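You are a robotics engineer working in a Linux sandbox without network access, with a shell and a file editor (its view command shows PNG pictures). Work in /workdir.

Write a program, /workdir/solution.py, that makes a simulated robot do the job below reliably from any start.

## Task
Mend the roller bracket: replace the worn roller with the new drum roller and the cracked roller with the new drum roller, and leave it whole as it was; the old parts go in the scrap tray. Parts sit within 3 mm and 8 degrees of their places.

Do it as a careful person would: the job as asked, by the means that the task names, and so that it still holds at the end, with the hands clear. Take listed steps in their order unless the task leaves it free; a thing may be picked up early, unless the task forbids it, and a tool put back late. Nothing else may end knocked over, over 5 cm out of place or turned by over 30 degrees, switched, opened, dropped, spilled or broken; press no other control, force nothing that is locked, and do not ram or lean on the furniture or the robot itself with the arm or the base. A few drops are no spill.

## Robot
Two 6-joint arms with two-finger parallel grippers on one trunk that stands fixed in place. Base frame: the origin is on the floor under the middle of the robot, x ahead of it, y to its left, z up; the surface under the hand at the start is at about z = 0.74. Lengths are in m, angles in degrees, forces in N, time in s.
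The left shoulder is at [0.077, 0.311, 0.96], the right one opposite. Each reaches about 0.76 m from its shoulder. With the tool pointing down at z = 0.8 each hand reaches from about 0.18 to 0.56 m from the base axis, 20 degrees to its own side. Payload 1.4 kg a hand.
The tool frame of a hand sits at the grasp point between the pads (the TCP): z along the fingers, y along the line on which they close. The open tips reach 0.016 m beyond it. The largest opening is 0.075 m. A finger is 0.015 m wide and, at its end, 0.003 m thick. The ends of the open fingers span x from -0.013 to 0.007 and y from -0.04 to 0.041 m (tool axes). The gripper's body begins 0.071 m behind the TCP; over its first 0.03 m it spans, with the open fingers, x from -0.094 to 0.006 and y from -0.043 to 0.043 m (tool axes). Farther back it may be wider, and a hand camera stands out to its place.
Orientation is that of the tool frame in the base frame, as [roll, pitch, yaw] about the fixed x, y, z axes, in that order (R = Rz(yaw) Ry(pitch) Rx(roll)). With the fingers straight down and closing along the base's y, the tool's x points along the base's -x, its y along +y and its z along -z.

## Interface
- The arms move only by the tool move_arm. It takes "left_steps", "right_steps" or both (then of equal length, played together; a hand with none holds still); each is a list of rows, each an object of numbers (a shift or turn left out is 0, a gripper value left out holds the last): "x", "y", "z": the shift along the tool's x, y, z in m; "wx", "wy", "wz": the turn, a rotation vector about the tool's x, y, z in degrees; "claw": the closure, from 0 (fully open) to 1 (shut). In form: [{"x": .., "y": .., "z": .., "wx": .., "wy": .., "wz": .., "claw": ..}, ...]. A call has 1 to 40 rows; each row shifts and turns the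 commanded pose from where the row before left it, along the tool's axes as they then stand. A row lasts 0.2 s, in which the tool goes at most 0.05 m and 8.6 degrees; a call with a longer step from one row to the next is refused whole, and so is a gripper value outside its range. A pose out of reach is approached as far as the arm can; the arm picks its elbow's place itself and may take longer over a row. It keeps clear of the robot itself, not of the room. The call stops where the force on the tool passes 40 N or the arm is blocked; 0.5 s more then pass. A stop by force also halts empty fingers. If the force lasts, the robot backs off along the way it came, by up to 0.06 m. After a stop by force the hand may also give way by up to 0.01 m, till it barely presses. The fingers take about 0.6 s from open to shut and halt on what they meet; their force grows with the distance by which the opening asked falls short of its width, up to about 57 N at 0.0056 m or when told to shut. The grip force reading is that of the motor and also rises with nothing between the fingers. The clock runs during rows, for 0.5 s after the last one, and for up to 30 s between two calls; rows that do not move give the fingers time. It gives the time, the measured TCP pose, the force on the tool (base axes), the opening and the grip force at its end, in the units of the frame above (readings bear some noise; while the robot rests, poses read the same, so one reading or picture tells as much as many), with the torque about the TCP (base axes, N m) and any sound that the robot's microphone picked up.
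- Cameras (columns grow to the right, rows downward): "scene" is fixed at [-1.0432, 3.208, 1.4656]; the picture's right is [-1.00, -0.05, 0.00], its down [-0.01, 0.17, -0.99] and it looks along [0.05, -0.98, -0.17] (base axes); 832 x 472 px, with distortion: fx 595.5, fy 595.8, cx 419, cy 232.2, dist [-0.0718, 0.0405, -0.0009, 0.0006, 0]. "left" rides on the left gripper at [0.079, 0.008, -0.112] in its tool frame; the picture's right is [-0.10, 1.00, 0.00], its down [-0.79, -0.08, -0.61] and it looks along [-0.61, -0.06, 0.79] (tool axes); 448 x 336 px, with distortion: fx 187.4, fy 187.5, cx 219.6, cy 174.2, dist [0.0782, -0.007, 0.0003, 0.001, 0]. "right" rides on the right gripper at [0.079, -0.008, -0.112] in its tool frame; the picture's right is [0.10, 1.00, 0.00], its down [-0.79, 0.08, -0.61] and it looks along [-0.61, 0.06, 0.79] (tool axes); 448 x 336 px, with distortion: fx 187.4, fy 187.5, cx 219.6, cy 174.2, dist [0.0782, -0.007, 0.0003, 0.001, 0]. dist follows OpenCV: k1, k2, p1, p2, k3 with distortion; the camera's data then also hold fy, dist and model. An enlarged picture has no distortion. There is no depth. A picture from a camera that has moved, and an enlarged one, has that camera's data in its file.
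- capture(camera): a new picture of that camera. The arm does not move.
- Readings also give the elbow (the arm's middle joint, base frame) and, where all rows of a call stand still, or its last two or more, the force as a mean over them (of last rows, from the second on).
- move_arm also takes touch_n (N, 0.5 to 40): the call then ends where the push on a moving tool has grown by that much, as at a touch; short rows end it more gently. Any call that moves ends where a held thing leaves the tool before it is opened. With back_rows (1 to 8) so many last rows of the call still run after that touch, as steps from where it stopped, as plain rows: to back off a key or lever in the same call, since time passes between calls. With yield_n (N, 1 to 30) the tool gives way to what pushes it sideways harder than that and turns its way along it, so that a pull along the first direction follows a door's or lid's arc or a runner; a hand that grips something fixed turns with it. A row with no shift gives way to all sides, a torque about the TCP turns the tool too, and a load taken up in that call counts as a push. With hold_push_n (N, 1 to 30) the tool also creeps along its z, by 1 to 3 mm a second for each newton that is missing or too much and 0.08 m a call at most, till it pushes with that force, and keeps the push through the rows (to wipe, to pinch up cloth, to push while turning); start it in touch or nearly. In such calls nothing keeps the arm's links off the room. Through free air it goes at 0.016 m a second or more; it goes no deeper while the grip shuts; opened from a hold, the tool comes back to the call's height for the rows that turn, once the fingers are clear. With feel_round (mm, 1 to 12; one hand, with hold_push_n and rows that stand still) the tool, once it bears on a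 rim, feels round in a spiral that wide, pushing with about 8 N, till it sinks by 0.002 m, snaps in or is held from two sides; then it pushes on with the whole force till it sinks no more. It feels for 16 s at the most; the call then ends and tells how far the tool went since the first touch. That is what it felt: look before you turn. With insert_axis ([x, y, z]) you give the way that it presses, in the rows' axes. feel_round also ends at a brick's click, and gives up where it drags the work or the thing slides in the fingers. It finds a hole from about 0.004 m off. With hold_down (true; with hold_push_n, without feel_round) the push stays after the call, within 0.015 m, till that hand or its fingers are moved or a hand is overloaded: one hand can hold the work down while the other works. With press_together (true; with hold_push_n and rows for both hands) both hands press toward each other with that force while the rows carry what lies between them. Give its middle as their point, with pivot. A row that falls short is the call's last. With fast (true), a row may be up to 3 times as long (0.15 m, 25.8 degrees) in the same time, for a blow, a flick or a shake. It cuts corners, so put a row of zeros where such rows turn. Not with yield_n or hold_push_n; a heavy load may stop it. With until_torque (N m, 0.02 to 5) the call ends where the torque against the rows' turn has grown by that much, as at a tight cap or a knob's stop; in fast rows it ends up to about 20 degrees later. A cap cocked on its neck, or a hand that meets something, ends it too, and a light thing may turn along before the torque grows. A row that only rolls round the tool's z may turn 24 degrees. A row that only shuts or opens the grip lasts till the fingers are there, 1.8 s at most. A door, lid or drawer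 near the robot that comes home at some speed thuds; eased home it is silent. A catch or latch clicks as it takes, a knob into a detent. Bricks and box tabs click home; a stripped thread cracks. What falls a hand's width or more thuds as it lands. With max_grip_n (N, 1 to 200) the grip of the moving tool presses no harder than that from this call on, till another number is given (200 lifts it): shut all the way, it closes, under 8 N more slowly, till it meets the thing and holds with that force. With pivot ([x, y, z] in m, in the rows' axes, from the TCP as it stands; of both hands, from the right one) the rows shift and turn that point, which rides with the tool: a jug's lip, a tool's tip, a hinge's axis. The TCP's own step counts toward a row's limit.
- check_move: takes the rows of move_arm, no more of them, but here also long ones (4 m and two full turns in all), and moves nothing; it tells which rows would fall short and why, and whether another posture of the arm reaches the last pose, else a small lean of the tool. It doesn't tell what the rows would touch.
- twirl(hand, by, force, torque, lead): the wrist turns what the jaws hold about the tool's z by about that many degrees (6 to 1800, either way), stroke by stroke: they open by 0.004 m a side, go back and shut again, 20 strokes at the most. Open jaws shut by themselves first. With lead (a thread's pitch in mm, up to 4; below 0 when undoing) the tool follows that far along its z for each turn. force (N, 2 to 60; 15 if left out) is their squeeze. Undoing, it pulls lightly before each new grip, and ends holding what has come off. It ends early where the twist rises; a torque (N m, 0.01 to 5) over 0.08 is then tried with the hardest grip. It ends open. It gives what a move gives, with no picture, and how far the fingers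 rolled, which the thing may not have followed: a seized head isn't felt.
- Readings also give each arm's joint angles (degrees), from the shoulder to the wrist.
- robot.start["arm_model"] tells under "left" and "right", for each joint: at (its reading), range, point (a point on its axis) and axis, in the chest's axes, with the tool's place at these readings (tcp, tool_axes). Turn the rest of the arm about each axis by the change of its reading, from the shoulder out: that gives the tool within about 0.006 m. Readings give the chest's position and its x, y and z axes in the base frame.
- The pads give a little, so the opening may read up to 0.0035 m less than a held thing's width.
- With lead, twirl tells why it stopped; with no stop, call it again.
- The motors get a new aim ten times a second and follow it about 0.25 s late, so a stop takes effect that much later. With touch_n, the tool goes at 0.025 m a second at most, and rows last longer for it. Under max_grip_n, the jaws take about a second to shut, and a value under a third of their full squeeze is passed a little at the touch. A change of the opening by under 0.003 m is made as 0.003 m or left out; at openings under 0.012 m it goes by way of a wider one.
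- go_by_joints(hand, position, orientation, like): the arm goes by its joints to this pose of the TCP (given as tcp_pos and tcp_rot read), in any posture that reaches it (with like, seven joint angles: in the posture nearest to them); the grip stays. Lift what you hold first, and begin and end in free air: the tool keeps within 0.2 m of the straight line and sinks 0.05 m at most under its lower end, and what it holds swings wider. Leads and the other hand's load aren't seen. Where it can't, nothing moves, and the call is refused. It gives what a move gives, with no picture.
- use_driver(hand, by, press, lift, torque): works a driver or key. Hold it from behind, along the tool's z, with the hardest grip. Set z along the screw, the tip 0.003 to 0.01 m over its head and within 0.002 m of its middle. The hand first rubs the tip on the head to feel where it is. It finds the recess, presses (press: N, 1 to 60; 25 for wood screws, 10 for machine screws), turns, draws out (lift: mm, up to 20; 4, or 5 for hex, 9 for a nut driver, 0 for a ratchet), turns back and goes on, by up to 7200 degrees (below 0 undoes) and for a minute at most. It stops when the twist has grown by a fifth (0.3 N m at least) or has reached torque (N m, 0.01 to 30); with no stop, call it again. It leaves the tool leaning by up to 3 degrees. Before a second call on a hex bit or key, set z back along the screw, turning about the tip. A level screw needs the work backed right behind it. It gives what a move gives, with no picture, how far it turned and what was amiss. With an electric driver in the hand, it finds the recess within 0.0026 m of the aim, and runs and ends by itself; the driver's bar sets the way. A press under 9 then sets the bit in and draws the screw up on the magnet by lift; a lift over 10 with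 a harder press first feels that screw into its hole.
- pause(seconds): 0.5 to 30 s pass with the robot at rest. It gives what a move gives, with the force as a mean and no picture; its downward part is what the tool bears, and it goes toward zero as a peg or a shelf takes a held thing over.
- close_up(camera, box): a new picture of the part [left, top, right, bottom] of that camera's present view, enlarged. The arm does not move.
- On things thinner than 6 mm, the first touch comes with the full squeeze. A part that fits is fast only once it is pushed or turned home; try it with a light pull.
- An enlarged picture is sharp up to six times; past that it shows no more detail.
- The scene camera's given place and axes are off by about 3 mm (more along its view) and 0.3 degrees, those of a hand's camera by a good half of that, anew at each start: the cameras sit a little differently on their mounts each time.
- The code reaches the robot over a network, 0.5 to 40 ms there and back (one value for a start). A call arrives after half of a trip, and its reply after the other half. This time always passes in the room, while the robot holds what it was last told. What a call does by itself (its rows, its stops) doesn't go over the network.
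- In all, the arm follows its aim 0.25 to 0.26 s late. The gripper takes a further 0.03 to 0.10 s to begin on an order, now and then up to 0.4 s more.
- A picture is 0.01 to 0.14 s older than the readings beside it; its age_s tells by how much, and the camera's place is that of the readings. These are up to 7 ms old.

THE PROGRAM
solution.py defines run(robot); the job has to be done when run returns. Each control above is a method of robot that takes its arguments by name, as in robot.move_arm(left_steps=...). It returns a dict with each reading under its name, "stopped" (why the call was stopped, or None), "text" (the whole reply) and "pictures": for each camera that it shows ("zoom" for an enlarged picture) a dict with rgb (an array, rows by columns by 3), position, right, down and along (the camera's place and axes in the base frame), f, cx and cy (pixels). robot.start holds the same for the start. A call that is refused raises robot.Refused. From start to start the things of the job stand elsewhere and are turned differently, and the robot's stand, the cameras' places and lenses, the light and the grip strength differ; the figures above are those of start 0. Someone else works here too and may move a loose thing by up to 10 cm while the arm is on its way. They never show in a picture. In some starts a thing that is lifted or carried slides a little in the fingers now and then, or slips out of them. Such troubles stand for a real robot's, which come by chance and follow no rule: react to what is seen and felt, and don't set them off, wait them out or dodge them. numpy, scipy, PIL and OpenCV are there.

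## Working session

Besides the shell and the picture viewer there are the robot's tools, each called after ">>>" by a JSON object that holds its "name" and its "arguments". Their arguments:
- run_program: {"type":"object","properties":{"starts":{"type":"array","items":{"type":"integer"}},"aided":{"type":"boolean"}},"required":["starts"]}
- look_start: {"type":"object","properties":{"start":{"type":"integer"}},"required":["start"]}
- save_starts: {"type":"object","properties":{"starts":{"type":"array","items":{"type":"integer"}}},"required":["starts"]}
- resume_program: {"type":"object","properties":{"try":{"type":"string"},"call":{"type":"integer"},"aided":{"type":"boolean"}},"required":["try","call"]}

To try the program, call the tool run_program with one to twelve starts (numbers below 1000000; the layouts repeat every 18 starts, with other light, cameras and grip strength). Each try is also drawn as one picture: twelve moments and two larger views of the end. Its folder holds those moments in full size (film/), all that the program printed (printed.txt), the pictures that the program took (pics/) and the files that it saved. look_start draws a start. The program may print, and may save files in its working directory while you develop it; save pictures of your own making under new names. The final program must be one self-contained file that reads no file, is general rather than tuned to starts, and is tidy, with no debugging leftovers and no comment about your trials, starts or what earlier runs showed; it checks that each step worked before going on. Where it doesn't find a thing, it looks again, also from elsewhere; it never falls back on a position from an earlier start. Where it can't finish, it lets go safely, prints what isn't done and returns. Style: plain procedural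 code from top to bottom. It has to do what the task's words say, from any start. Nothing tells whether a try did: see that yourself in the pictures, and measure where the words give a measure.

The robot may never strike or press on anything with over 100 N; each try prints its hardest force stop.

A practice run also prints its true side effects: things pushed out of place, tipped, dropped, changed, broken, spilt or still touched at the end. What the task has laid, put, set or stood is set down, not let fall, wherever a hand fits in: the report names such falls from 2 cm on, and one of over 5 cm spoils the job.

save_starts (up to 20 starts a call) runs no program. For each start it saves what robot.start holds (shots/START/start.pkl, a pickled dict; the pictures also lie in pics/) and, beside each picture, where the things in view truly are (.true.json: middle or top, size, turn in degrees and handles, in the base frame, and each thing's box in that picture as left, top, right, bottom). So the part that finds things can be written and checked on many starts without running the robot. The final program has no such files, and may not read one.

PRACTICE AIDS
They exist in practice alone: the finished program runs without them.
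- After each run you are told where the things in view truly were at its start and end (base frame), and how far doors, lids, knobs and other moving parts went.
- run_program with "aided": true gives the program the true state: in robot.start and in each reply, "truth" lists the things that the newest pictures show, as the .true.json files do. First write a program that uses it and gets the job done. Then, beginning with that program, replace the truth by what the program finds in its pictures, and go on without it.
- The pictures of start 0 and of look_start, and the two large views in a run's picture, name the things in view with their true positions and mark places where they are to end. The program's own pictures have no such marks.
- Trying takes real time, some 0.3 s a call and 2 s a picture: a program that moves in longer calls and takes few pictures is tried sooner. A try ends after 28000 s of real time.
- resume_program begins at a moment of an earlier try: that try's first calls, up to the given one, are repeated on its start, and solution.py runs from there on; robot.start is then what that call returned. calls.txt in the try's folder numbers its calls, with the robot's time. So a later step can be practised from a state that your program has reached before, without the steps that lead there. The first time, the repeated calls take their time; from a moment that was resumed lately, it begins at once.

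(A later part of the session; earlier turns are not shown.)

```bash
cd /workdir; cat src/s3_vision.py src/s4_models.py
```

```text
# ------------------------------------------------------------------------------------ shapes
# A shape has edges (points with their direction), barrels (upright cylinders, whose outline
# depends on the eye) and solids (convex bodies that hide edges).

def circle(radius, z, count=40):
    angle = np.arange(count) * 2 * np.pi / count
    cos, sin, zero = np.cos(angle), np.sin(angle), np.zeros(count)
    return np.column_stack([radius * cos * MM, radius * sin * MM, zero + z * MM, -sin, cos, zero])


def line(start, end, count):
    start, way = np.array(start, float), np.subtract(end, start)
    part = (np.arange(count)[:, None] + 0.5) / count
    return np.hstack([(start + way * part) * MM, np.tile(way / norm(way), (count, 1))])


def solid(points):
    return np.unique(ConvexHull(points).equations.round(6), axis=0)


def drum(*profile):
    return solid(np.vstack([circle(radius, z, 16)[:, :3] for radius, z in profile]))


def barrel(radius, low, high):
    return np.array([0, 0, low, 0, 0, high, radius]) * MM


def make_shape(edges, barrels=(), solids=()):
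    return dict(edges=np.vstack(edges), barrels=list(barrels), solids=list(solids))


def placed(shape, pose):
    edges = shape["edges"]
    return make_shape([np.hstack([apply(pose, edges[:, :3]), edges[:, 3:] @ pose[:3, :3].T])],
                      [np.r_[apply(pose, b[:3]), apply(pose, b[3:6]), b[6]] for b in shape["barrels"]],
                      [planes @ inv(pose) for planes in shape["solids"]])


def joined(shapes):
    return make_shape([shape["edges"] for shape in shapes],
                      [b for shape in shapes for b in shape["barrels"]],
                      [s for shape in shapes for s in shape["solids"]])


def hidden(points, eye, solids, margin):
    """Which points have a solid, grown by margin, between them and the eye."""
    out = np.zeros(len(points), bool)
    for planes in solids:
        here = points @ planes[:, :3].T + planes[:, 3] - margin
        there = planes[:, :3] @ eye + planes[:, 3] - margin
        part = here / np.where(np.abs(here - there) < 1e-12, 1e-12, here - there)
        enter = np.where((here > 0) & (there <= 0), part, 0).max(1)
        leave = np.where((here <= 0) & (there > 0), part, 1).min(1)
        out |= (enter < leave) & ~((here > 0) & (there > 0)).any(1)
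    return out


def outline(shape, eye):
    """All edges of a shape as they lie for an eye in the shape's frame."""
    edges = [shape["edges"]]
    for tube in shape["barrels"]:
        low, high, radius = tube[:3], tube[3:6], tube[6]
        axis = (high - low) / norm(high - low)
        toward = eye - low - axis * ((eye - low) @ axis)
        cos = min(1, radius / norm(toward))
        toward /= norm(toward)
        for side in (1, -1):
            out = radius * (cos * toward + side * np.sqrt(1 - cos * cos) * np.cross(axis, toward))
            edges.append(line((low + out) / MM, (high + out) / MM, 4 + int(norm(high - low) / 0.004)))
    return np.vstack(edges)


# ------------------------------------------------------------------------------------ pictures

def camera_frame(picture):
    axes = np.array([picture["right"], picture["down"], picture["along"]]).T
    return frame(Rotation.from_matrix(axes).as_matrix(), picture["position"])


def project(view, points):
    local = (np.asarray(points) - view["frame"][:3, 3]) @ view["frame"][:3, :3]
    depth = np.maximum(local[..., 2], 1e-3)
    x, y = local[..., 0] / depth, local[..., 1] / depth
    if "dist" in view:
        k1, k2, p1, p2, _ = view["dist"]
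        r2 = np.minimum(x * x + y * y, 4)
        k = 1 + k1 * r2 + k2 * r2 * r2
        x, y = (x * k + 2 * p1 * x * y + p2 * (r2 + 2 * x * x),
                y * k + p1 * (r2 + 2 * y * y) + 2 * p2 * x * y)
    return np.stack([view["cx"] + view["f"] * x, view["cy"] + view.get("fy", view["f"]) * y], -1)


def make_view(picture):
    """A picture with its tone (brightness, warmth, purpleness) and its edge tensor."""
    view = dict(picture)
    red, green, blue = cv2.split(np.log(cv2.GaussianBlur(view["rgb"].astype(np.float32), (0, 0), 0.9) + 15))
    view["tone"] = cv2.merge([(red + green + blue) / 3, 1.5 * cv2.GaussianBlur(red - blue, (0, 0), 0.6),
                              cv2.GaussianBlur(red + blue - 2 * green, (0, 0), 0.6)])
    dx = cv2.Sobel(view["tone"], cv2.CV_32F, 1, 0) / 8
    dy = cv2.Sobel(view["tone"], cv2.CV_32F, 0, 1) / 8
    view["tensor"] = cv2.merge([(dx * dx).sum(2), (dx * dy).sum(2), (dy * dy).sum(2)])
    grain = np.sqrt(np.percentile(view["tensor"][..., 0] + view["tensor"][..., 2], 40))
    view["knee"] = 3 * grain + 0.004
    view["maps"] = {}
    return view


def aim_view(hand, view):
    """Place a view's camera, and the gripper that blocks it, by what is known of the hand."""
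    view["tool"] = frame(hand["tilt"] @ view["read"][:3, :3], view["read"][:3, 3] + hand["shift"])
    view["frame"] = view["tool"] @ frame(place=-hand["mount"]) @ inv(view["read"]) @ camera_frame(view)
    view["gripper"] = [apply(view["tool"], corners) for corners in gripper_corners(view["width"])]
    view["screens"] = [solid(corners) for corners in view["gripper"]]
    return view


def take_view(hand, centre=None, radius=None):
    """A new picture from the hand: whole, or enlarged about a ball at centre."""
    robot, camera = hand["robot"], hand["camera"]
    picture = None
    if centre is not None:
        camera["frame"] = where(hand) @ frame(place=-hand["mount"]) @ camera["in_tool"]
        size = np.array(camera["rgb"].shape[1::-1])
        rim = project(camera, centre + radius * circle(1000, 0, 8)[:, :3] @ camera["frame"][:3, :3].T)
        half = np.minimum(max(np.ptp(rim, axis=0).max() / 2, 38), size / 2 - 1)
        middle = np.clip((rim.min(0) + rim.max(0)) / 2, half, size - half)
        box = [int(edge) for edge in (*(middle - half), *(middle + half))]
        picture = robot.close_up(camera=hand["name"], box=box)["pictures"]["zoom"]
    if picture is None:
        picture = robot.capture(camera=hand["name"])["pictures"][hand["name"]]
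    view = make_view(picture)
    view.update(read=hand["pose"], width=hand["width"])
    return aim_view(hand, view)


def open_pixels(view):
    """Where the gripper does not block the picture."""
    mask = np.ones(view["rgb"].shape[:2], np.uint8)
    for corners in view["gripper"]:
        corners = np.vstack([corners, *((corners + corner) / 2 for corner in corners)])
        cv2.fillConvexPoly(mask, cv2.convexHull(project(view, corners).astype(np.int32)), 0)
    reach = 2 * int(view["f"] / 45) + 1
    return cv2.erode(mask, np.ones((reach, reach)))


def seen_edges(view, shape, pose, screens):
    """The shape's edge points that show in the view, with their pixels and their normals."""
    eye = apply(inv(pose), view["frame"][:3, 3])
    edges = outline(shape, eye)
    points = apply(pose, edges[:, :3])
    pixels = project(view, points)
    shown = np.all((pixels > 3) & (pixels < np.array(view["rgb"].shape[1::-1]) - 4), axis=1)
    shown[shown] = ~hidden(edges[shown, :3], eye, shape["solids"], -0.0003)
    shown[shown] = ~hidden(points[shown], view["frame"][:3, 3], screens, 0.0012)
    points, pixels = points[shown], pixels[shown]
    along = project(view, points + edges[shown, 3:] @ pose[:3, :3].T * 1e-4) - pixels
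    return points, pixels, along[:, ::-1] * [-1, 1] / (norm(along, axis=1)[:, None] + 1e-12)


def edge_strength(view, tensor, nx, ny):
    """How surely (0 to 1) there is an edge with this normal, and its raw contrast."""
    across = tensor[..., 0] * nx * nx + 2 * tensor[..., 1] * nx * ny + tensor[..., 2] * ny * ny
    clear = np.maximum(3 * across - 2 * (tensor[..., 0] + tensor[..., 2]), 0)
    return clear / (clear + view["knee"] ** 2), np.sqrt(np.maximum(across, 0))


def ridges(view, pixels, normals, reach):
    """Offsets and sureness of the picture's edges along each normal."""
    offsets = np.arange(-reach - 1, reach + 2)
    spots = (pixels[:, None] + normals[:, None] * offsets[None, :, None]).astype(np.float32)
    tensor = cv2.remap(view["tensor"], spots[..., 0], spots[..., 1], cv2.INTER_LINEAR)
    sure, raw = edge_strength(view, tensor, normals[:, :1], normals[:, 1:])
    before, here, after = raw[:, :-2], raw[:, 1:-1], raw[:, 2:]
    peak = (here >= before) & (here > after)
    fine = np.where(peak, 0.5 * (after - before) / np.maximum(2 * here - before - after, 1e-9), 0)
    return offsets[1:-1] + fine, peak * sure[:, 1:-1]


def agreement(view, shape, pose, screens):
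    """The share of the shape's visible edges that the picture bears out."""
    _, pixels, normals = seen_edges(view, shape, pose, screens)
    if len(pixels) < 15:
        return 0.0
    offsets, sure = ridges(view, pixels, normals, 3)
    return float((sure * np.exp(-0.5 * (offsets / 1.2) ** 2)).max(1).mean())


def fit(view, shape, pose, prior, leeway, screens, sigmas=(4, 2.5, 1.7, 1.2)):
    """Draw a pose to the picture's edges.  leeway is its likely error about the prior, along
    (mm) and about (degrees) the prior's own axes.  Gives the pose and its agreement."""
    own = np.kron(np.eye(2), prior[:3, :3].T)
    stiff = own / np.r_[np.multiply(leeway[:3], MM), np.radians(leeway[3:])][:, None]
    for sigma in sigmas:
        points, pixels, normals = seen_edges(view, shape, pose, screens)
        if len(points) < 15:
            return pose, 0.0
        offsets, sure = ridges(view, pixels, normals, int(3 * sigma + 3))
        slope = np.column_stack([((project(view, points + axis * 1e-5) - pixels) * normals).sum(1) / 1e-5
                                 for axis in np.eye(3)])
        jacobian = np.hstack([slope, np.cross(points - pose[:3, 3], slope)])
        local = apply(inv(pose), points)
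        for _ in range(6):
            moved = ((project(view, apply(pose, local)) - pixels) * normals).sum(1)
            pull = sure * np.exp(-0.5 * ((offsets - moved[:, None]) / sigma) ** 2)
            total = pull.sum(1)
            error = (pull * offsets).sum(1) / (total + 1e-9) - moved
            weight = total / (total + 0.25) / (2 * sigma * sigma)
            pose = advanced(pose, np.linalg.solve(
                jacobian.T @ (jacobian * weight[:, None]) + stiff.T @ stiff,
                jacobian.T @ (weight * error) + stiff.T @ stiff @ gap(prior, pose)))
    return pose, agreement(view, shape, pose, screens)


def edge_maps(view, blur):
    """For twelve directions, how much more edge there is near each pixel than around it."""
    if blur not in view["maps"]:
        maps = []
        for angle in np.arange(12) * np.pi / 12:
            sure = edge_strength(view, view["tensor"], np.cos(angle), np.sin(angle))[0]
            near = cv2.dilate(sure.astype(np.float32), np.ones((blur, blur)))
            near = cv2.GaussianBlur(near, (0, 0), 0.4 * blur)
            maps.append(near - 0.6 * cv2.GaussianBlur(near, (0, 0), 3 * blur))
        view["maps"][blur] = np.array(maps)
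    return view["maps"][blur]


def sweep(view, shape, starts, reach, blur, keep, masked=True):
    """The likeliest poses when each start is slid up to reach across its own x-y plane."""
    maps = edge_maps(view, blur) * (open_pixels(view) if masked else 1)
    maps = np.pad(maps, ((0, 0), (1, 1), (1, 1)))
    found = []
    for start in starts:
        points, _, normals = seen_edges(view, shape, start, ())
        if len(points) < 15:
            continue
        total = len(outline(shape, apply(inv(start), view["frame"][:3, 3])))
        share = min(1, len(points) / (0.45 * total))
        every = len(points) // 160 + 1
        points, normals = points[::every], normals[::every]
        pitch = 0.6 * blur * norm(points.mean(0) - view["frame"][:3, 3]) / view["f"]
        ticks = np.linspace(-reach, reach, 2 * int(reach / pitch) + 3)
        shifts = np.stack(np.meshgrid(ticks, ticks), -1) @ start[:3, :2].T
        pixels = np.rint(project(view, points + shifts[:, :, None]) + 1).astype(int)
        pixels = np.clip(pixels, 0, np.array(maps.shape[:0:-1]) - 1)
        direction = np.rint(np.arctan2(normals[:, 1], normals[:, 0]) * 12 / np.pi).astype(int) % 12
        score = maps[direction, pixels[..., 1], pixels[..., 0]].mean(2) * share
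        peaks = score == cv2.dilate(score, np.ones((5, 5)))
        for index in np.argsort(-score[peaks])[:keep]:
            found.append((score[peaks][index], frame(place=shifts[peaks][index]) @ start))
    best = []
    for _, pose in sorted(found, key=lambda entry: -entry[0]):
        if len(best) < keep and all(norm(gap(pose, other) * [1, 1, 1, 0, 0, 0.03]) > 0.004 for other in best):
            best.append(pose)
    return best


# ------------------------------------------------------------------------------------ models
# Parts have their origin in the middle of their underside.  The bracket has its origin on the
# table under its middle, x along it and y towards its flange.

SHAFTS = ((-125, 15), (125, 15))
IDLER = (0, -15)
SHAFT_TOP = 74
SEATS = {"roller": 21, "spacer": 55, "clip": 63}


def gripper_corners(width):
    """The corners of the convex pieces of the gripper, in the tool frame."""
    pieces = [[(x, y, z) for x in (-94, 8) for y in (-46, 46) for z in (-71, -104)],
              [(x, y, z) for x in (-75, 8) for y in (-46, 46) for z in (-62, -71)]]
    tip, knee, base = (4, -9.7, 2.4, 16), (4, -27.6, 7.3, -11.3), (7, -61, 24, -62)
    for side in (1, -1):
        for levels in ((tip, knee), (knee, base)):
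            pieces.append([(x, side * (width / MM / 2 + y), z) for near, far, thick, z in levels
                           for x in (near, far) for y in (0, thick)])
    return [np.array(piece) * MM for piece in pieces]


def finger_shape(width):
    edges = []
    for side in (1, -1):
        def at(x, y, z):
            return x, side * (width / MM / 2 + 0.17 + y), z
        edges += [line(at(4, 0.5, 16), at(4, 1.9, 16), 4), line(at(4, 2.4, 16), at(4, 7.3, -11.3), 12),
                  line(at(4, 7.3, -11.3), at(6, 17.5, -40), 12), line(at(4, 0, 16), at(-9.7, 0, 16), 6),
                  line(at(-9.7, 0, 16), at(-46.5, 0, -40), 20)]
    return make_shape(edges)


def roller_shape():
    edges = [circle(29, 9), circle(29, 25), circle(27.1, 27), circle(21.5, 27),
             circle(11, 34, 28), circle(6.25, 33, 20)]
    return make_shape(edges, [barrel(29, 9, 25), barrel(11, 27, 33)],
                      [drum((27, 7), (29, 9), (29, 25), (27, 27)), drum((11, 0), (11, 31))])


def spacer_shape():
    edges = [circle(12.5, 0.45, 36), circle(12.5, 6.6, 36), circle(7.4, 7, 20), circle(6.4, 6, 20)]
    return make_shape(edges, [barrel(12.5, 0.5, 6.5)], [drum((12.5, 0), (12.5, 5.5))])


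def clip_shape():
    corners = [apply(upright(yaw=yaw), corner) for yaw in (0, 120, 240)
               for corner in ((2, 17.1, 0), (-2, 17.1, 0), (-8.02, 4.63, 0))]
    top = UP * 8.42
    edges = [circle(5.7, 8.42, 16), circle(4.8, 7.75, 16)]
    for index, (start, end) in enumerate(zip(corners, corners[1:] + corners[:1])):
        count = 9 if index % 3 else 3
        edges += [line(start, end, count), line(start + top, end + top, count)]
        if index % 3 < 2:
            edges.append(line(start + UP, start + top - UP, 3))
    return make_shape(edges, [], [solid(np.vstack([corners, corners + top]) * [0.96, 0.96, 0.8] * MM)])


def frame_shape():
    """What never leaves the bracket: plate, flange, shafts, washers and the idler's stack."""
    edges = [line((60, -61.7, 5), (-60, -61.7, 5), 24), line((170, 62.8, 22), (-170, 62.8, 22), 64),
             line((170, 59.6, 5), (-170, 59.6, 5), 32)]
    for side in (1, -1):
        edges += [line((side * 169.7, 59.6, 5), (side * 169.7, -28, 5), 20),
                  line((side * 159, -39.2, 5), (side * 60, -61.7, 5), 22),
                  line((side * 169.7, 59.6, 5), (side * 169.7, 59.6, 22), 3)]
    shaft = make_shape([circle(2.65, SHAFT_TOP, 12), circle(13, 21, 24)],
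                       [barrel(5.9, 22, 60), barrel(4.2, 63, 72)],
                       [drum((5.9, 21), (5.9, 61)), drum((4.2, 61), (4.2, 72)), drum((13, 18), (13, 21))])
    idler = make_shape([circle(25, 26.9), circle(25, 49.6)], [],
                       [drum((25, 48.6), (25, 49.6)), drum((20, 26.9), (20, 49.6))])
    shapes = [make_shape(edges), placed(idler, seat(IDLER, 0)),
              placed(SHAPES["spacer"], seat(IDLER, SEATS["spacer"])),
              placed(SHAPES["clip"], seat(IDLER, SEATS["clip"]))]
    return joined(shapes + [placed(shaft, seat(spot, 0)) for spot in (*SHAFTS, IDLER)])


def seat(spot, height):
    return frame(place=np.array([*spot, height]) * MM)


SHAPES = {"roller": roller_shape(), "spacer": spacer_shape(), "clip": clip_shape()}
FRAME = frame_shape()
```

```bash
cd /workdir; cat src/s5_survey.py src/s6_plan.py
```

```text
# ------------------------------------------------------------------------------------ finding

GRID = 0.005
CELLS = np.stack(np.meshgrid(np.arange(0.1, 0.85, GRID), np.arange(-0.6, 0.7, GRID), indexing="ij"), -1)
TRAY_SIZE = np.array([0.21, 0.15])
TRAY_RIM = 0.03
TRAY_FLOOR = 0.004


def bracket_shape(world):
    """The bracket with the parts that are on its shafts."""
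    return joined([FRAME] + [placed(SHAPES[part["kind"]], part["on_bracket"])
                             for part in world["parts"] if part["on_bracket"] is not None])


def best_fit(view, shape, starts, leeway, screens, sigmas=(4, 2.5, 1.7, 1.2)):
    fits = [fit(view, shape, start, start, leeway, screens, sigmas) for start in starts]
    return max(fits, key=lambda entry: entry[1], default=(None, 0.0))


def calibrate_mount(hand, view):
    """Find from the fingertips where the camera really sits.  Tells whether they were found."""
    shape, tool = finger_shape(view["width"]), view["tool"]
    starts = [tool @ frame(place=(x * MM, y * MM, 0)) for x in (-3, 0, 3) for y in (-3, 0, 3)]
    pose, score = best_fit(view, shape, starts, (3, 3, 3, 0.01, 0.01, 0.01), (), (5, 4, 3, 2, 1.5, 1.2))
    if score > 0.4:
        hand["mount"] = hand["mount"] + (inv(tool) @ pose)[:3, 3]
    return score > 0.4


def search_bracket(world, view, yaws):
    """The bracket's best pose in a whole picture, wherever on the table it stands."""
    shape = bracket_shape(world)
    starts = [upright((x, y, TABLE), yaw) for x in (0.35, 0.5) for y in (-0.05, 0.1, 0.25) for yaw in yaws]
    return best_fit(view, shape, sweep(view, shape, starts, 0.08, 5, 8), (30, 30, 20, 4, 4, 8),
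                    view["screens"], (5, 4, 3, 2, 1.5, 1.2))


def refind_bracket(world, view, reach=0.05):
    shape, pose = bracket_shape(world), world["bracket"]
    starts = [pose @ upright(yaw=yaw) for yaw in (-5, 0, 5)]
    return best_fit(view, shape, sweep(view, shape, starts, reach, 5, 4), (20, 20, 15, 4, 4, 6),
                    view["screens"], (5, 4, 3, 2, 1.5, 1.2))


def calibrate_hands(world, sightings):
    """Solve for the bracket's place and each hand's tilt and shift from sightings of it."""
    hands = list(world["hands"].values())

    def errors(x):
        bracket = upright((x[0], x[1], TABLE), x[2])
        out = [x[3:] / np.tile([0.006] * 3 + [0.05] * 3, 2)]
        for hand, view, pose in sightings:
            own = x[3:9] if hand is hands[0] else x[9:]
            seen = advanced(view["read"], own) @ inv(view["tool"]) @ pose
            out.append(gap(seen, bracket) / ([0.002] * 3 + [0.008] * 3))
        return np.concatenate(out)

    start = np.r_[world["bracket"][:2, 3], yaw_of(world["bracket"]), np.zeros(12)]
    x = least_squares(errors, start, loss="soft_l1", x_scale="jac").x
    world["bracket"] = upright((x[0], x[1], TABLE), x[2])
    for hand, own in zip(hands, (x[3:9], x[9:])):
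        hand["shift"], hand["tilt"] = own[:3], spin(own[3:])


def top_view(view, height):
    """The view's tone over the table's cells at this height, and which of the cells it shows."""
    points = np.dstack([CELLS, np.full(CELLS.shape[:2], height)])
    pixels = project(view, points).astype(np.float32)
    ahead = (points - view["frame"][:3, 3]) @ view["frame"][:3, 2] > 0.05
    shown = cv2.remap(open_pixels(view), pixels[..., 0], pixels[..., 1], cv2.INTER_NEAREST) * ahead
    return cv2.remap(view["tone"], pixels[..., 0], pixels[..., 1], cv2.INTER_LINEAR), shown > 0


def wood_tone(view):
    """The tone of the bare table in this view: the commonest among the warm ones."""
    tone, shown = top_view(view, TABLE)
    tones = tone[shown]
    warm = tones[(tones[:, 1] > 0.2) & (tones[:, 2] < 0.3)]
    return np.median(warm if len(warm) > 20 else view["tone"].reshape(-1, 3), axis=0)


def search_tray(views, least):
    """The pose of the red scrap tray, x along its length, if that share of it shows; else None."""
    votes = np.zeros(CELLS.shape[:2], np.float32)
    for view in views:
        tone, shown = top_view(view, TABLE + 0.8 * TRAY_RIM)
        off = tone - wood_tone(view)
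        votes += shown * np.where((off[..., 2] > 0.4) & (off[..., 1] > 0), 1, -1)
    offsets = np.stack(np.meshgrid(*[np.arange(-30, 31) * GRID] * 2, indexing="ij"), -1)
    best, pose = 0, None
    for yaw in range(-90, 90, 3):
        out = (np.abs(offsets @ upright(yaw=yaw)[:2, :2]) - TRAY_SIZE / 2).max(-1)
        pattern = np.where(out < 0, 1, np.where(out < 0.015, -1, 0)).astype(np.float32)
        score = cv2.filter2D(np.sign(votes), -1, pattern, borderType=cv2.BORDER_CONSTANT) / np.abs(pattern).sum()
        if score.max() > best:
            best = score.max()
            pose = upright((*CELLS[np.unravel_index(score.argmax(), score.shape)], TABLE), yaw)
    return pose if best > least else None


def bare_table(views):
    """For each cell, how far it is to anything that was not seen to be bare table."""
    votes = np.zeros(CELLS.shape[:2])
    for view in views:
        tone, shown = top_view(view, TABLE)
        off = tone - wood_tone(view)
        bare = (np.abs(off[..., 1]) < 0.36) & (np.abs(off[..., 2]) < 0.13) & (off[..., 0] > -0.7)
        votes += shown * np.where(bare, 1, -1)
    bare = cv2.medianBlur((votes > 0).astype(np.uint8), 3)
    return cv2.distanceTransform(np.pad(bare, 1), cv2.DIST_L2, 5)[1:-1, 1:-1] * GRID


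def tone_on(view, shape, pose, points):
    """The middling tone at those of a shape's own points that the view shows."""
    points = np.asarray(points)[:, :3]
    eye = view["frame"][:3, 3]
    shown = ~hidden(points, apply(inv(pose), eye), shape["solids"], -0.0005)
    shown &= ~hidden(apply(pose, points), eye, view["screens"], 0.001)
    if not shown.any():
        return np.full(3, np.nan)
    pixels = project(view, apply(pose, points[shown])).astype(np.float32)[None]
    return np.median(cv2.remap(view["tone"], pixels[..., 0], pixels[..., 1], cv2.INTER_LINEAR)[0], axis=0)


def is_blue(view, pose):
    """Whether the roller at pose has the blue hub of a new one."""
    return tone_on(view, SHAPES["roller"], pose, circle(9, 34, 16))[1] < -0.3


def search_spares(views):
    """The poses of the new rollers that these whole pictures show, the surest first."""
    shape = SHAPES["roller"]
    found = []
    for view in views:
        tone, shown = top_view(view, TABLE + 0.03)
        blue = CELLS[shown & (tone[..., 1] < -0.3)]
        tiles = np.unique(np.round(blue / 0.06), axis=0) * 0.06
        starts = [upright((x, y, TABLE + TRAY_FLOOR)) for x, y in tiles]
        for start in sweep(view, shape, starts, 0.035, 3, 6):
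            pose, score = fit(view, shape, start, start, (10, 10, 3, 1, 1, 0.1), view["screens"], (2, 1.5, 1.2))
            tyre = tone_on(view, shape, pose, circle(25, 27, 16))
            hub = tone_on(view, shape, pose, circle(9, 34, 16))
            if score > 0.35 and is_blue(view, pose) and tyre[1] > hub[1] + 0.3:
                found.append((score, pose))
    spares = []
    for _, pose in sorted(found, key=lambda entry: -entry[0]):
        if all(norm(pose[:2, 3] - other[:2, 3]) > 0.05 for other in spares):
            spares.append(pose)
    return spares


def survey(world):
    """Look over the table with both hands and fill the world with what stands on it."""
    hands = world["hands"]
    views = {name: [] for name in hands}
    for hand in hands.values():
        glide(hand, [resting_pose(hand)], 0.04, 8)
    for name, hand in hands.items():
        side, mounted = hand["side"], False
        for x, y, z, yaw, lean in ((0.33, 0.3, 0.98, 0, 0), (0.46, 0.3, 1.0, 0, 14),
                                   (0.35, 0.12, 1.02, -10, 11), (0.33, 0.08, 0.97, -20, 0)):
            glide(hand, [stance((x, side * y, z), side * yaw, lean)], 0.04, 8)
            mounted = mounted or calibrate_mount(hand, take_view(hand, where(hand)[:3, 3], 0.055))
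            views[name].append(take_view(hand))
        glide(hand, [resting_pose(hand)], 0.04, 8)
    every = [(hands[name], aim_view(hands[name], view)) for name in hands for view in views[name]]

    pose, score = max((search_bracket(world, views[name][2], range(-154, -20, 8)) for name in hands),
                      key=lambda entry: entry[1])
    for _, view in every:
        if score < 0.42:
            pose, score = search_bracket(world, view, range(0, 360, 8))
    if score < 0.42:
        raise Trouble("the bracket was not found")
    world["bracket"] = upright((*pose[:2, 3], TABLE), yaw_of(pose))
    sightings = []
    for hand, view in every:
        pose, score = refind_bracket(world, view)
        if score > 0.38 and len(seen_edges(view, bracket_shape(world), pose, view["screens"])[0]) > 400:
            sightings.append((hand, view, pose))
    calibrate_hands(world, sightings)

    every = [aim_view(hand, view) for hand, view in every]
    world["bare"] = bare_table(every)
    world["tray"] = search_tray(views["right"], 0.5)
    for pose in search_spares(views["left"])[:2]:
        world["parts"].append(make_part("new roller", upright((*pose[:2, 3], TABLE + TRAY_FLOOR))))


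# ------------------------------------------------------------------------------------ planning

# By kind, in mm: radius, height, width in the jaws, opening to come in with, and where the lowest
# fingertip corners go: above the part's underside and short of its axis.
SIZES = {"roller": dict(radius=29, height=34, width=58, opening=75, above=9, short=5),
         "spacer": dict(radius=12.5, height=7, width=24.6, opening=44, above=1, short=3.5),
         "clip": dict(radius=17, height=9, width=26.5, opening=46, above=2, short=3.5),
         "pulley": dict(radius=25, height=34, width=50, opening=68, above=14, short=4)}
LEANS = (15, 20, 25, 30, 35, 40)
RELAY = 8       # the strain that is worth passing a part from hand to hand


def make_part(name, pose=None, shaft=None):
    kind = name.split()[-1]
    part = dict(name=name, kind=kind, pose=pose, shaft=shaft, on_bracket=None, scrapped=False, known={})
    part.update({key: value * MM for key, value in SIZES[kind].items()})
    if shaft is not None:
        part["on_bracket"] = seat(SHAFTS[shaft], SEATS[kind])
    return part


def pose_of(world, part):
    return part["pose"] if part["on_bracket"] is None else world["bracket"] @ part["on_bracket"]


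def loose_parts(world):
    return [part for part in world["parts"] if part["on_bracket"] is None and part["pose"] is not None]


def obstacles(world, spare=None):
    """What stands on the table as upright posts (x, y, radius, top), but for those at spare."""
    posts = []
    if world["bracket"] is not None:
        own = [(x, 61, 4, 22) for x in range(-170, 171, 17)] + [(x, 5, 55, 5) for x in range(-120, 121, 40)]
        own += [(*IDLER, 25, 50), (*IDLER, 17, SHAFT_TOP)] + [(*spot, 6, SHAFT_TOP) for spot in SHAFTS]
        posts += [(*apply(world["bracket"], (x * MM, y * MM, 0))[:2], radius * MM, TABLE + top * MM)
                  for x, y, radius, top in own]
    if world["tray"] is not None:
        for along in np.linspace(-0.5, 0.5, 11):
            for spot in ((along, 0.5), (along, -0.5), (0.5, along), (-0.5, along)):
                posts.append((*apply(world["tray"], (*(TRAY_SIZE * spot), 0))[:2], 0.003, TABLE + TRAY_RIM))
    for part in world["parts"]:
        pose = pose_of(world, part)
        if pose is not None:
            posts.append((*pose[:2, 3], part["radius"], pose[2, 3] + part["height"]))
    posts = np.reshape(posts, (-1, 4))
    return posts if spare is None else posts[norm(posts[:, :2] - spare[:2], axis=1) > 0.004]


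def hand_balls(pose, width):
    """The hand as balls (x, y, z, radius): the fingers first, then body, wrist and camera."""
    half = width / MM / 2
    balls = [(x, side * (half + y), z, radius) for side in (1, -1)
             for x, y, z, radius in ((-1, 1, 10, 6), (-8, 3, -4, 13), (-16, 6, -26, 21), (-26, 10, -52, 28))]
    balls += [(-20, 0, -92, 42), (-62, 0, -92, 42), (-44, 0, -150, 42), (-44, 0, -205, 45),
              (35, 0, -118, 26), (86, 0, -121, 32)]
    balls = np.array(balls) * MM
    return np.column_stack([apply(pose, balls[:, :3]), balls[:, 3]])


def clearance(balls, posts):
    """The least gap between the balls and the posts."""
    aside = norm(balls[:, None, :2] - posts[:, :2], axis=2) - posts[:, 2]
    above = balls[:, None, 2] - posts[:, 3]
    return np.min(np.hypot(np.maximum(aside, 0), np.maximum(above, 0)) - balls[:, 3:], initial=1)


def strain(hand, pose, width, posts, rise=0.06):
    """How awkward it is for the hand to work at pose and to rise from it: infinite if it can't."""
    reach = pose[:2, 3] - hand["points"][0, :2]
    joints = np.array([-np.degrees(np.arctan2(reach[1], reach[0])), 35, 95, 35, 90, 0])
    cost = 0.0
    for height in (0, rise):
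        joints, reached = inverse(hand, as_read(hand, raised(pose, height)), joints)
        margin = np.minimum(joints - hand["range"][:, 0], hand["range"][:, 1] - joints).min()
        if not reached or margin < 5:
            return np.inf
        cost = max(cost, (max(0, 55 - joints[2]) / 14) ** 2 + (max(0, 15 - margin) / 6) ** 2)
    balls = hand_balls(pose, width)
    room = min(clearance(balls, posts), (balls[:, 0] - balls[:, 3]).min() - 0.145,
               (balls[8:, 2] - balls[8:, 3]).min() - TABLE)
    if room < 0.002:
        return np.inf
    return cost + (max(0, 0.022 - room) / 0.007) ** 2 + ((joints[4] - 90) / 14) ** 2 + (joints[5] / 70) ** 2


def grip_on(part, heading, lean):
    """The tool's pose in the part's frame.  A clip is taken by one corner and the side opposite."""
    aside = 0.0038 * (1 if round(heading) % 120 == 0 else -1) if part["kind"] == "clip" else 0
    return stance(apply(upright(yaw=heading), (-part["short"], aside, part["above"])), heading, lean)


def best_way(world, hand, part, ways):
    """Of these ways (the part's pose, the grip on it) the least awkward, after its strain."""
    best = (np.inf, None, None)
    for pose, grip in ways:
        tool = pose @ grip
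        reach = tool[:2, 3] - hand["points"][0, :2]
        if -tool[:2, 0] @ reach > 0.35 * norm(reach):
            cost = strain(hand, tool, part["opening"], obstacles(world, pose[:3, 3]))
            if cost < best[0]:
                best = (cost, pose, grip)
    return best


def best_grip(world, hand, part, pose, lean):
    step = 60 if part["kind"] == "clip" else 10
    return best_way(world, hand, part, [(pose, grip_on(part, heading, lean)) for heading in range(0, 360, step)])


def best_setting(world, hand, part, grip, target):
    """The best turn for a part in this grip at target.  On a shaft a clip keeps the target's turn."""
    step = 120 if part["kind"] == "clip" and target[2, 3] > TABLE + 0.01 else 10
    return best_way(world, hand, part, [(target @ upright(yaw=yaw), grip) for yaw in range(0, 360, step)])


def plan_grip(world, hand, part, target=None):
    """The strain and the grip that serve best for taking the part and setting it at target."""
    pose = pose_of(world, part)
    step = 60 if part["kind"] == "clip" else 360
    best = (np.inf, None)
    for lean in LEANS:
        for heading in range(0, 360, step):
            if part["kind"] == "clip":
                cost, _, grip = best_way(world, hand, part, [(pose, grip_on(part, heading, lean))])
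            else:
                cost, _, grip = best_grip(world, hand, part, pose, lean)
            cost += ((lean - 20) / 9) ** 2
            if cost < best[0] and target is not None:
                cost += best_setting(world, hand, part, grip, target)[0]
            if cost < best[0]:
                best = (cost, grip)
    return best


def plan_steadying(world, helper, pulley, other):
    """The grip on the idler pulley that leaves most room for the other hand, which works at other."""
    theirs = np.vstack([hand_balls(raised(other, height), 0.046) for height in (0, 0.04, 0.08)])
    best = (np.inf, None)
    for lean in LEANS + (45, 50):
        for heading in range(0, 360, 10):
            cost, pose, grip = best_way(world, helper, pulley, [(pose_of(world, pulley), grip_on(pulley, heading, lean))])
            if grip is not None:
                ours = hand_balls(pose @ grip, pulley["opening"])
                room = np.min(norm(ours[:, None, :3] - theirs[:, :3], axis=2) - ours[:, 3:] - theirs[:, 3])
                cost += (max(0, 0.04 - room) / 0.009) ** 2 + ((lean - 20) / 16) ** 2
                if cost < best[0]:
                    best = (cost, grip)
    if best[1] is None:
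        raise Trouble("the other hand cannot reach the bracket to hold it down")
    return best[1]


def ease(world, hand, part, pose):
    """The least strain with which the hand can take the part at pose."""
    return min(best_grip(world, hand, part, pose, lean)[0] + ((lean - 20) / 9) ** 2 for lean in LEANS[1::2])


def other_hand(world, hand):
    return next(other for other in world["hands"].values() if other is not hand)


def plan_route(world, part, target):
    """The hand that takes the part, its grip, and whether it has to pass the part on to the other."""
    hands = list(world["hands"].values())
    if part["kind"] == "clip" and part["on_bracket"] is not None:
        aside = (pose_of(world, part) - world["bracket"] @ seat(IDLER, 0))[1, 3]
        hands = [hand for hand in hands if hand["side"] * aside >= 0]
    routes = [(*plan_grip(world, hand, part, target), hand, False) for hand in hands]
    if target is not None and min(route[0] for route in routes) > RELAY:
        for hand in hands:
            cost, grip = plan_grip(world, hand, part)
            if grip is not None:
                cost += RELAY + ease(world, other_hand(world, hand), part, target)
                routes.append((cost, grip, hand, True))
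    cost, grip, hand, relay = min(routes, key=lambda route: route[0])
    if cost == np.inf:
        raise Trouble(f"the {part['name']} or its place is out of reach")
    return hand, grip, relay


def best_spot(world, hand, spots, costs, then=None):
    """The best pose for the held part among these spots, for this hand and for the hand then."""
    part = hand["held"]
    best = (np.inf, None)
    for index in np.argsort(costs)[:120]:
        if costs[index] < best[0]:
            target = upright(spots[index])
            cost, pose, _ = best_setting(world, hand, part, part["grip"], target)
            if then is not None and cost + costs[index] < best[0]:
                cost += ease(world, then, part, target)
            if cost + costs[index] < best[0]:
                best = (cost + costs[index], pose)
    if best[1] is None:
        raise Trouble(f"there is no free place for the {part['name']}")
    return best[1]


def room_at(world, spots):
    posts = obstacles(world)
    return (norm(spots[:, None, :2] - posts[:, :2], axis=2) - posts[:, 2]).min(1)


def spot_on_table(world, hand, then=None):
    """Where on bare table the hand best lays its part, for itself or for the hand then."""
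    part = hand["held"]
    spots = CELLS[::4, ::4][world["bare"][::4, ::4] > part["radius"] + 0.02]
    spots = spots[room_at(world, spots) > part["opening"] / 2 + 0.022]
    costs = norm(spots - where(hand)[:2, 3], axis=1) / 0.1
    if then is not None:
        costs += sum(np.maximum(norm(spots - each["points"][0, :2], axis=1) - 0.48, 0) / 0.03
                     for each in (hand, then))
    return best_spot(world, hand, np.column_stack([spots, np.full(len(spots), TABLE)]), costs, then)


def spot_in_tray(world, hand):
    """Where in the scrap tray the hand best lays its roller: the first one at the far end."""
    along = np.arange(-55, 56, 10)
    spots = apply(world["tray"], [(x * MM, y * MM, TRAY_FLOOR) for x in along for y in (-15, 0, 15)])
    room = room_at(world, spots)
    reach = norm(spots[:, :2] - hand["points"][0, :2], axis=1)
    costs = np.maximum(0.065 - room, 0) / 0.006
    if not any(part["scrapped"] for part in world["parts"]):
        costs += (np.maximum(np.median(reach) + 0.035 - reach, 0) / 0.012) ** 2
    return best_spot(world, hand, spots[room > 0.039], costs[room > 0.039])


def travel(world, hand, goal):
    """Go to goal by way of the lowest level at which the hand and its load clear everything."""
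    start, posts = where(hand), obstacles(world)
    ends = [start, goal]
    level = min(start[2, 3], goal[2, 3])
    for _ in range(20):
        ends = [raised(pose, max(0, level - pose[2, 3])) for pose in (start, goal)]
        room = 1
        for share in np.linspace(0, 1, 16)[1:-1]:
            pose = advanced(ends[0], gap(ends[1], ends[0]) * share)
            balls = hand_balls(pose, hand["width"])
            if hand["held"] is not None:
                part = hand["held"]
                balls = np.vstack([balls, [*apply(pose @ inv(part["grip"]), UP * part["height"] / 2),
                                           1.1 * part["radius"]]])
            room = min(room, clearance(balls, posts))
        if room > 0.014:
            break
        level += 0.01
    way = [pose for pose, end in zip(ends, (start, goal)) if pose[2, 3] > end[2, 3] + 0.001]
    glide(hand, way + [goal])


def park(world, hand):
    if norm(gap(resting_pose(hand), where(hand))[:3]) > 0.04:
        travel(world, hand, resting_pose(hand))
```

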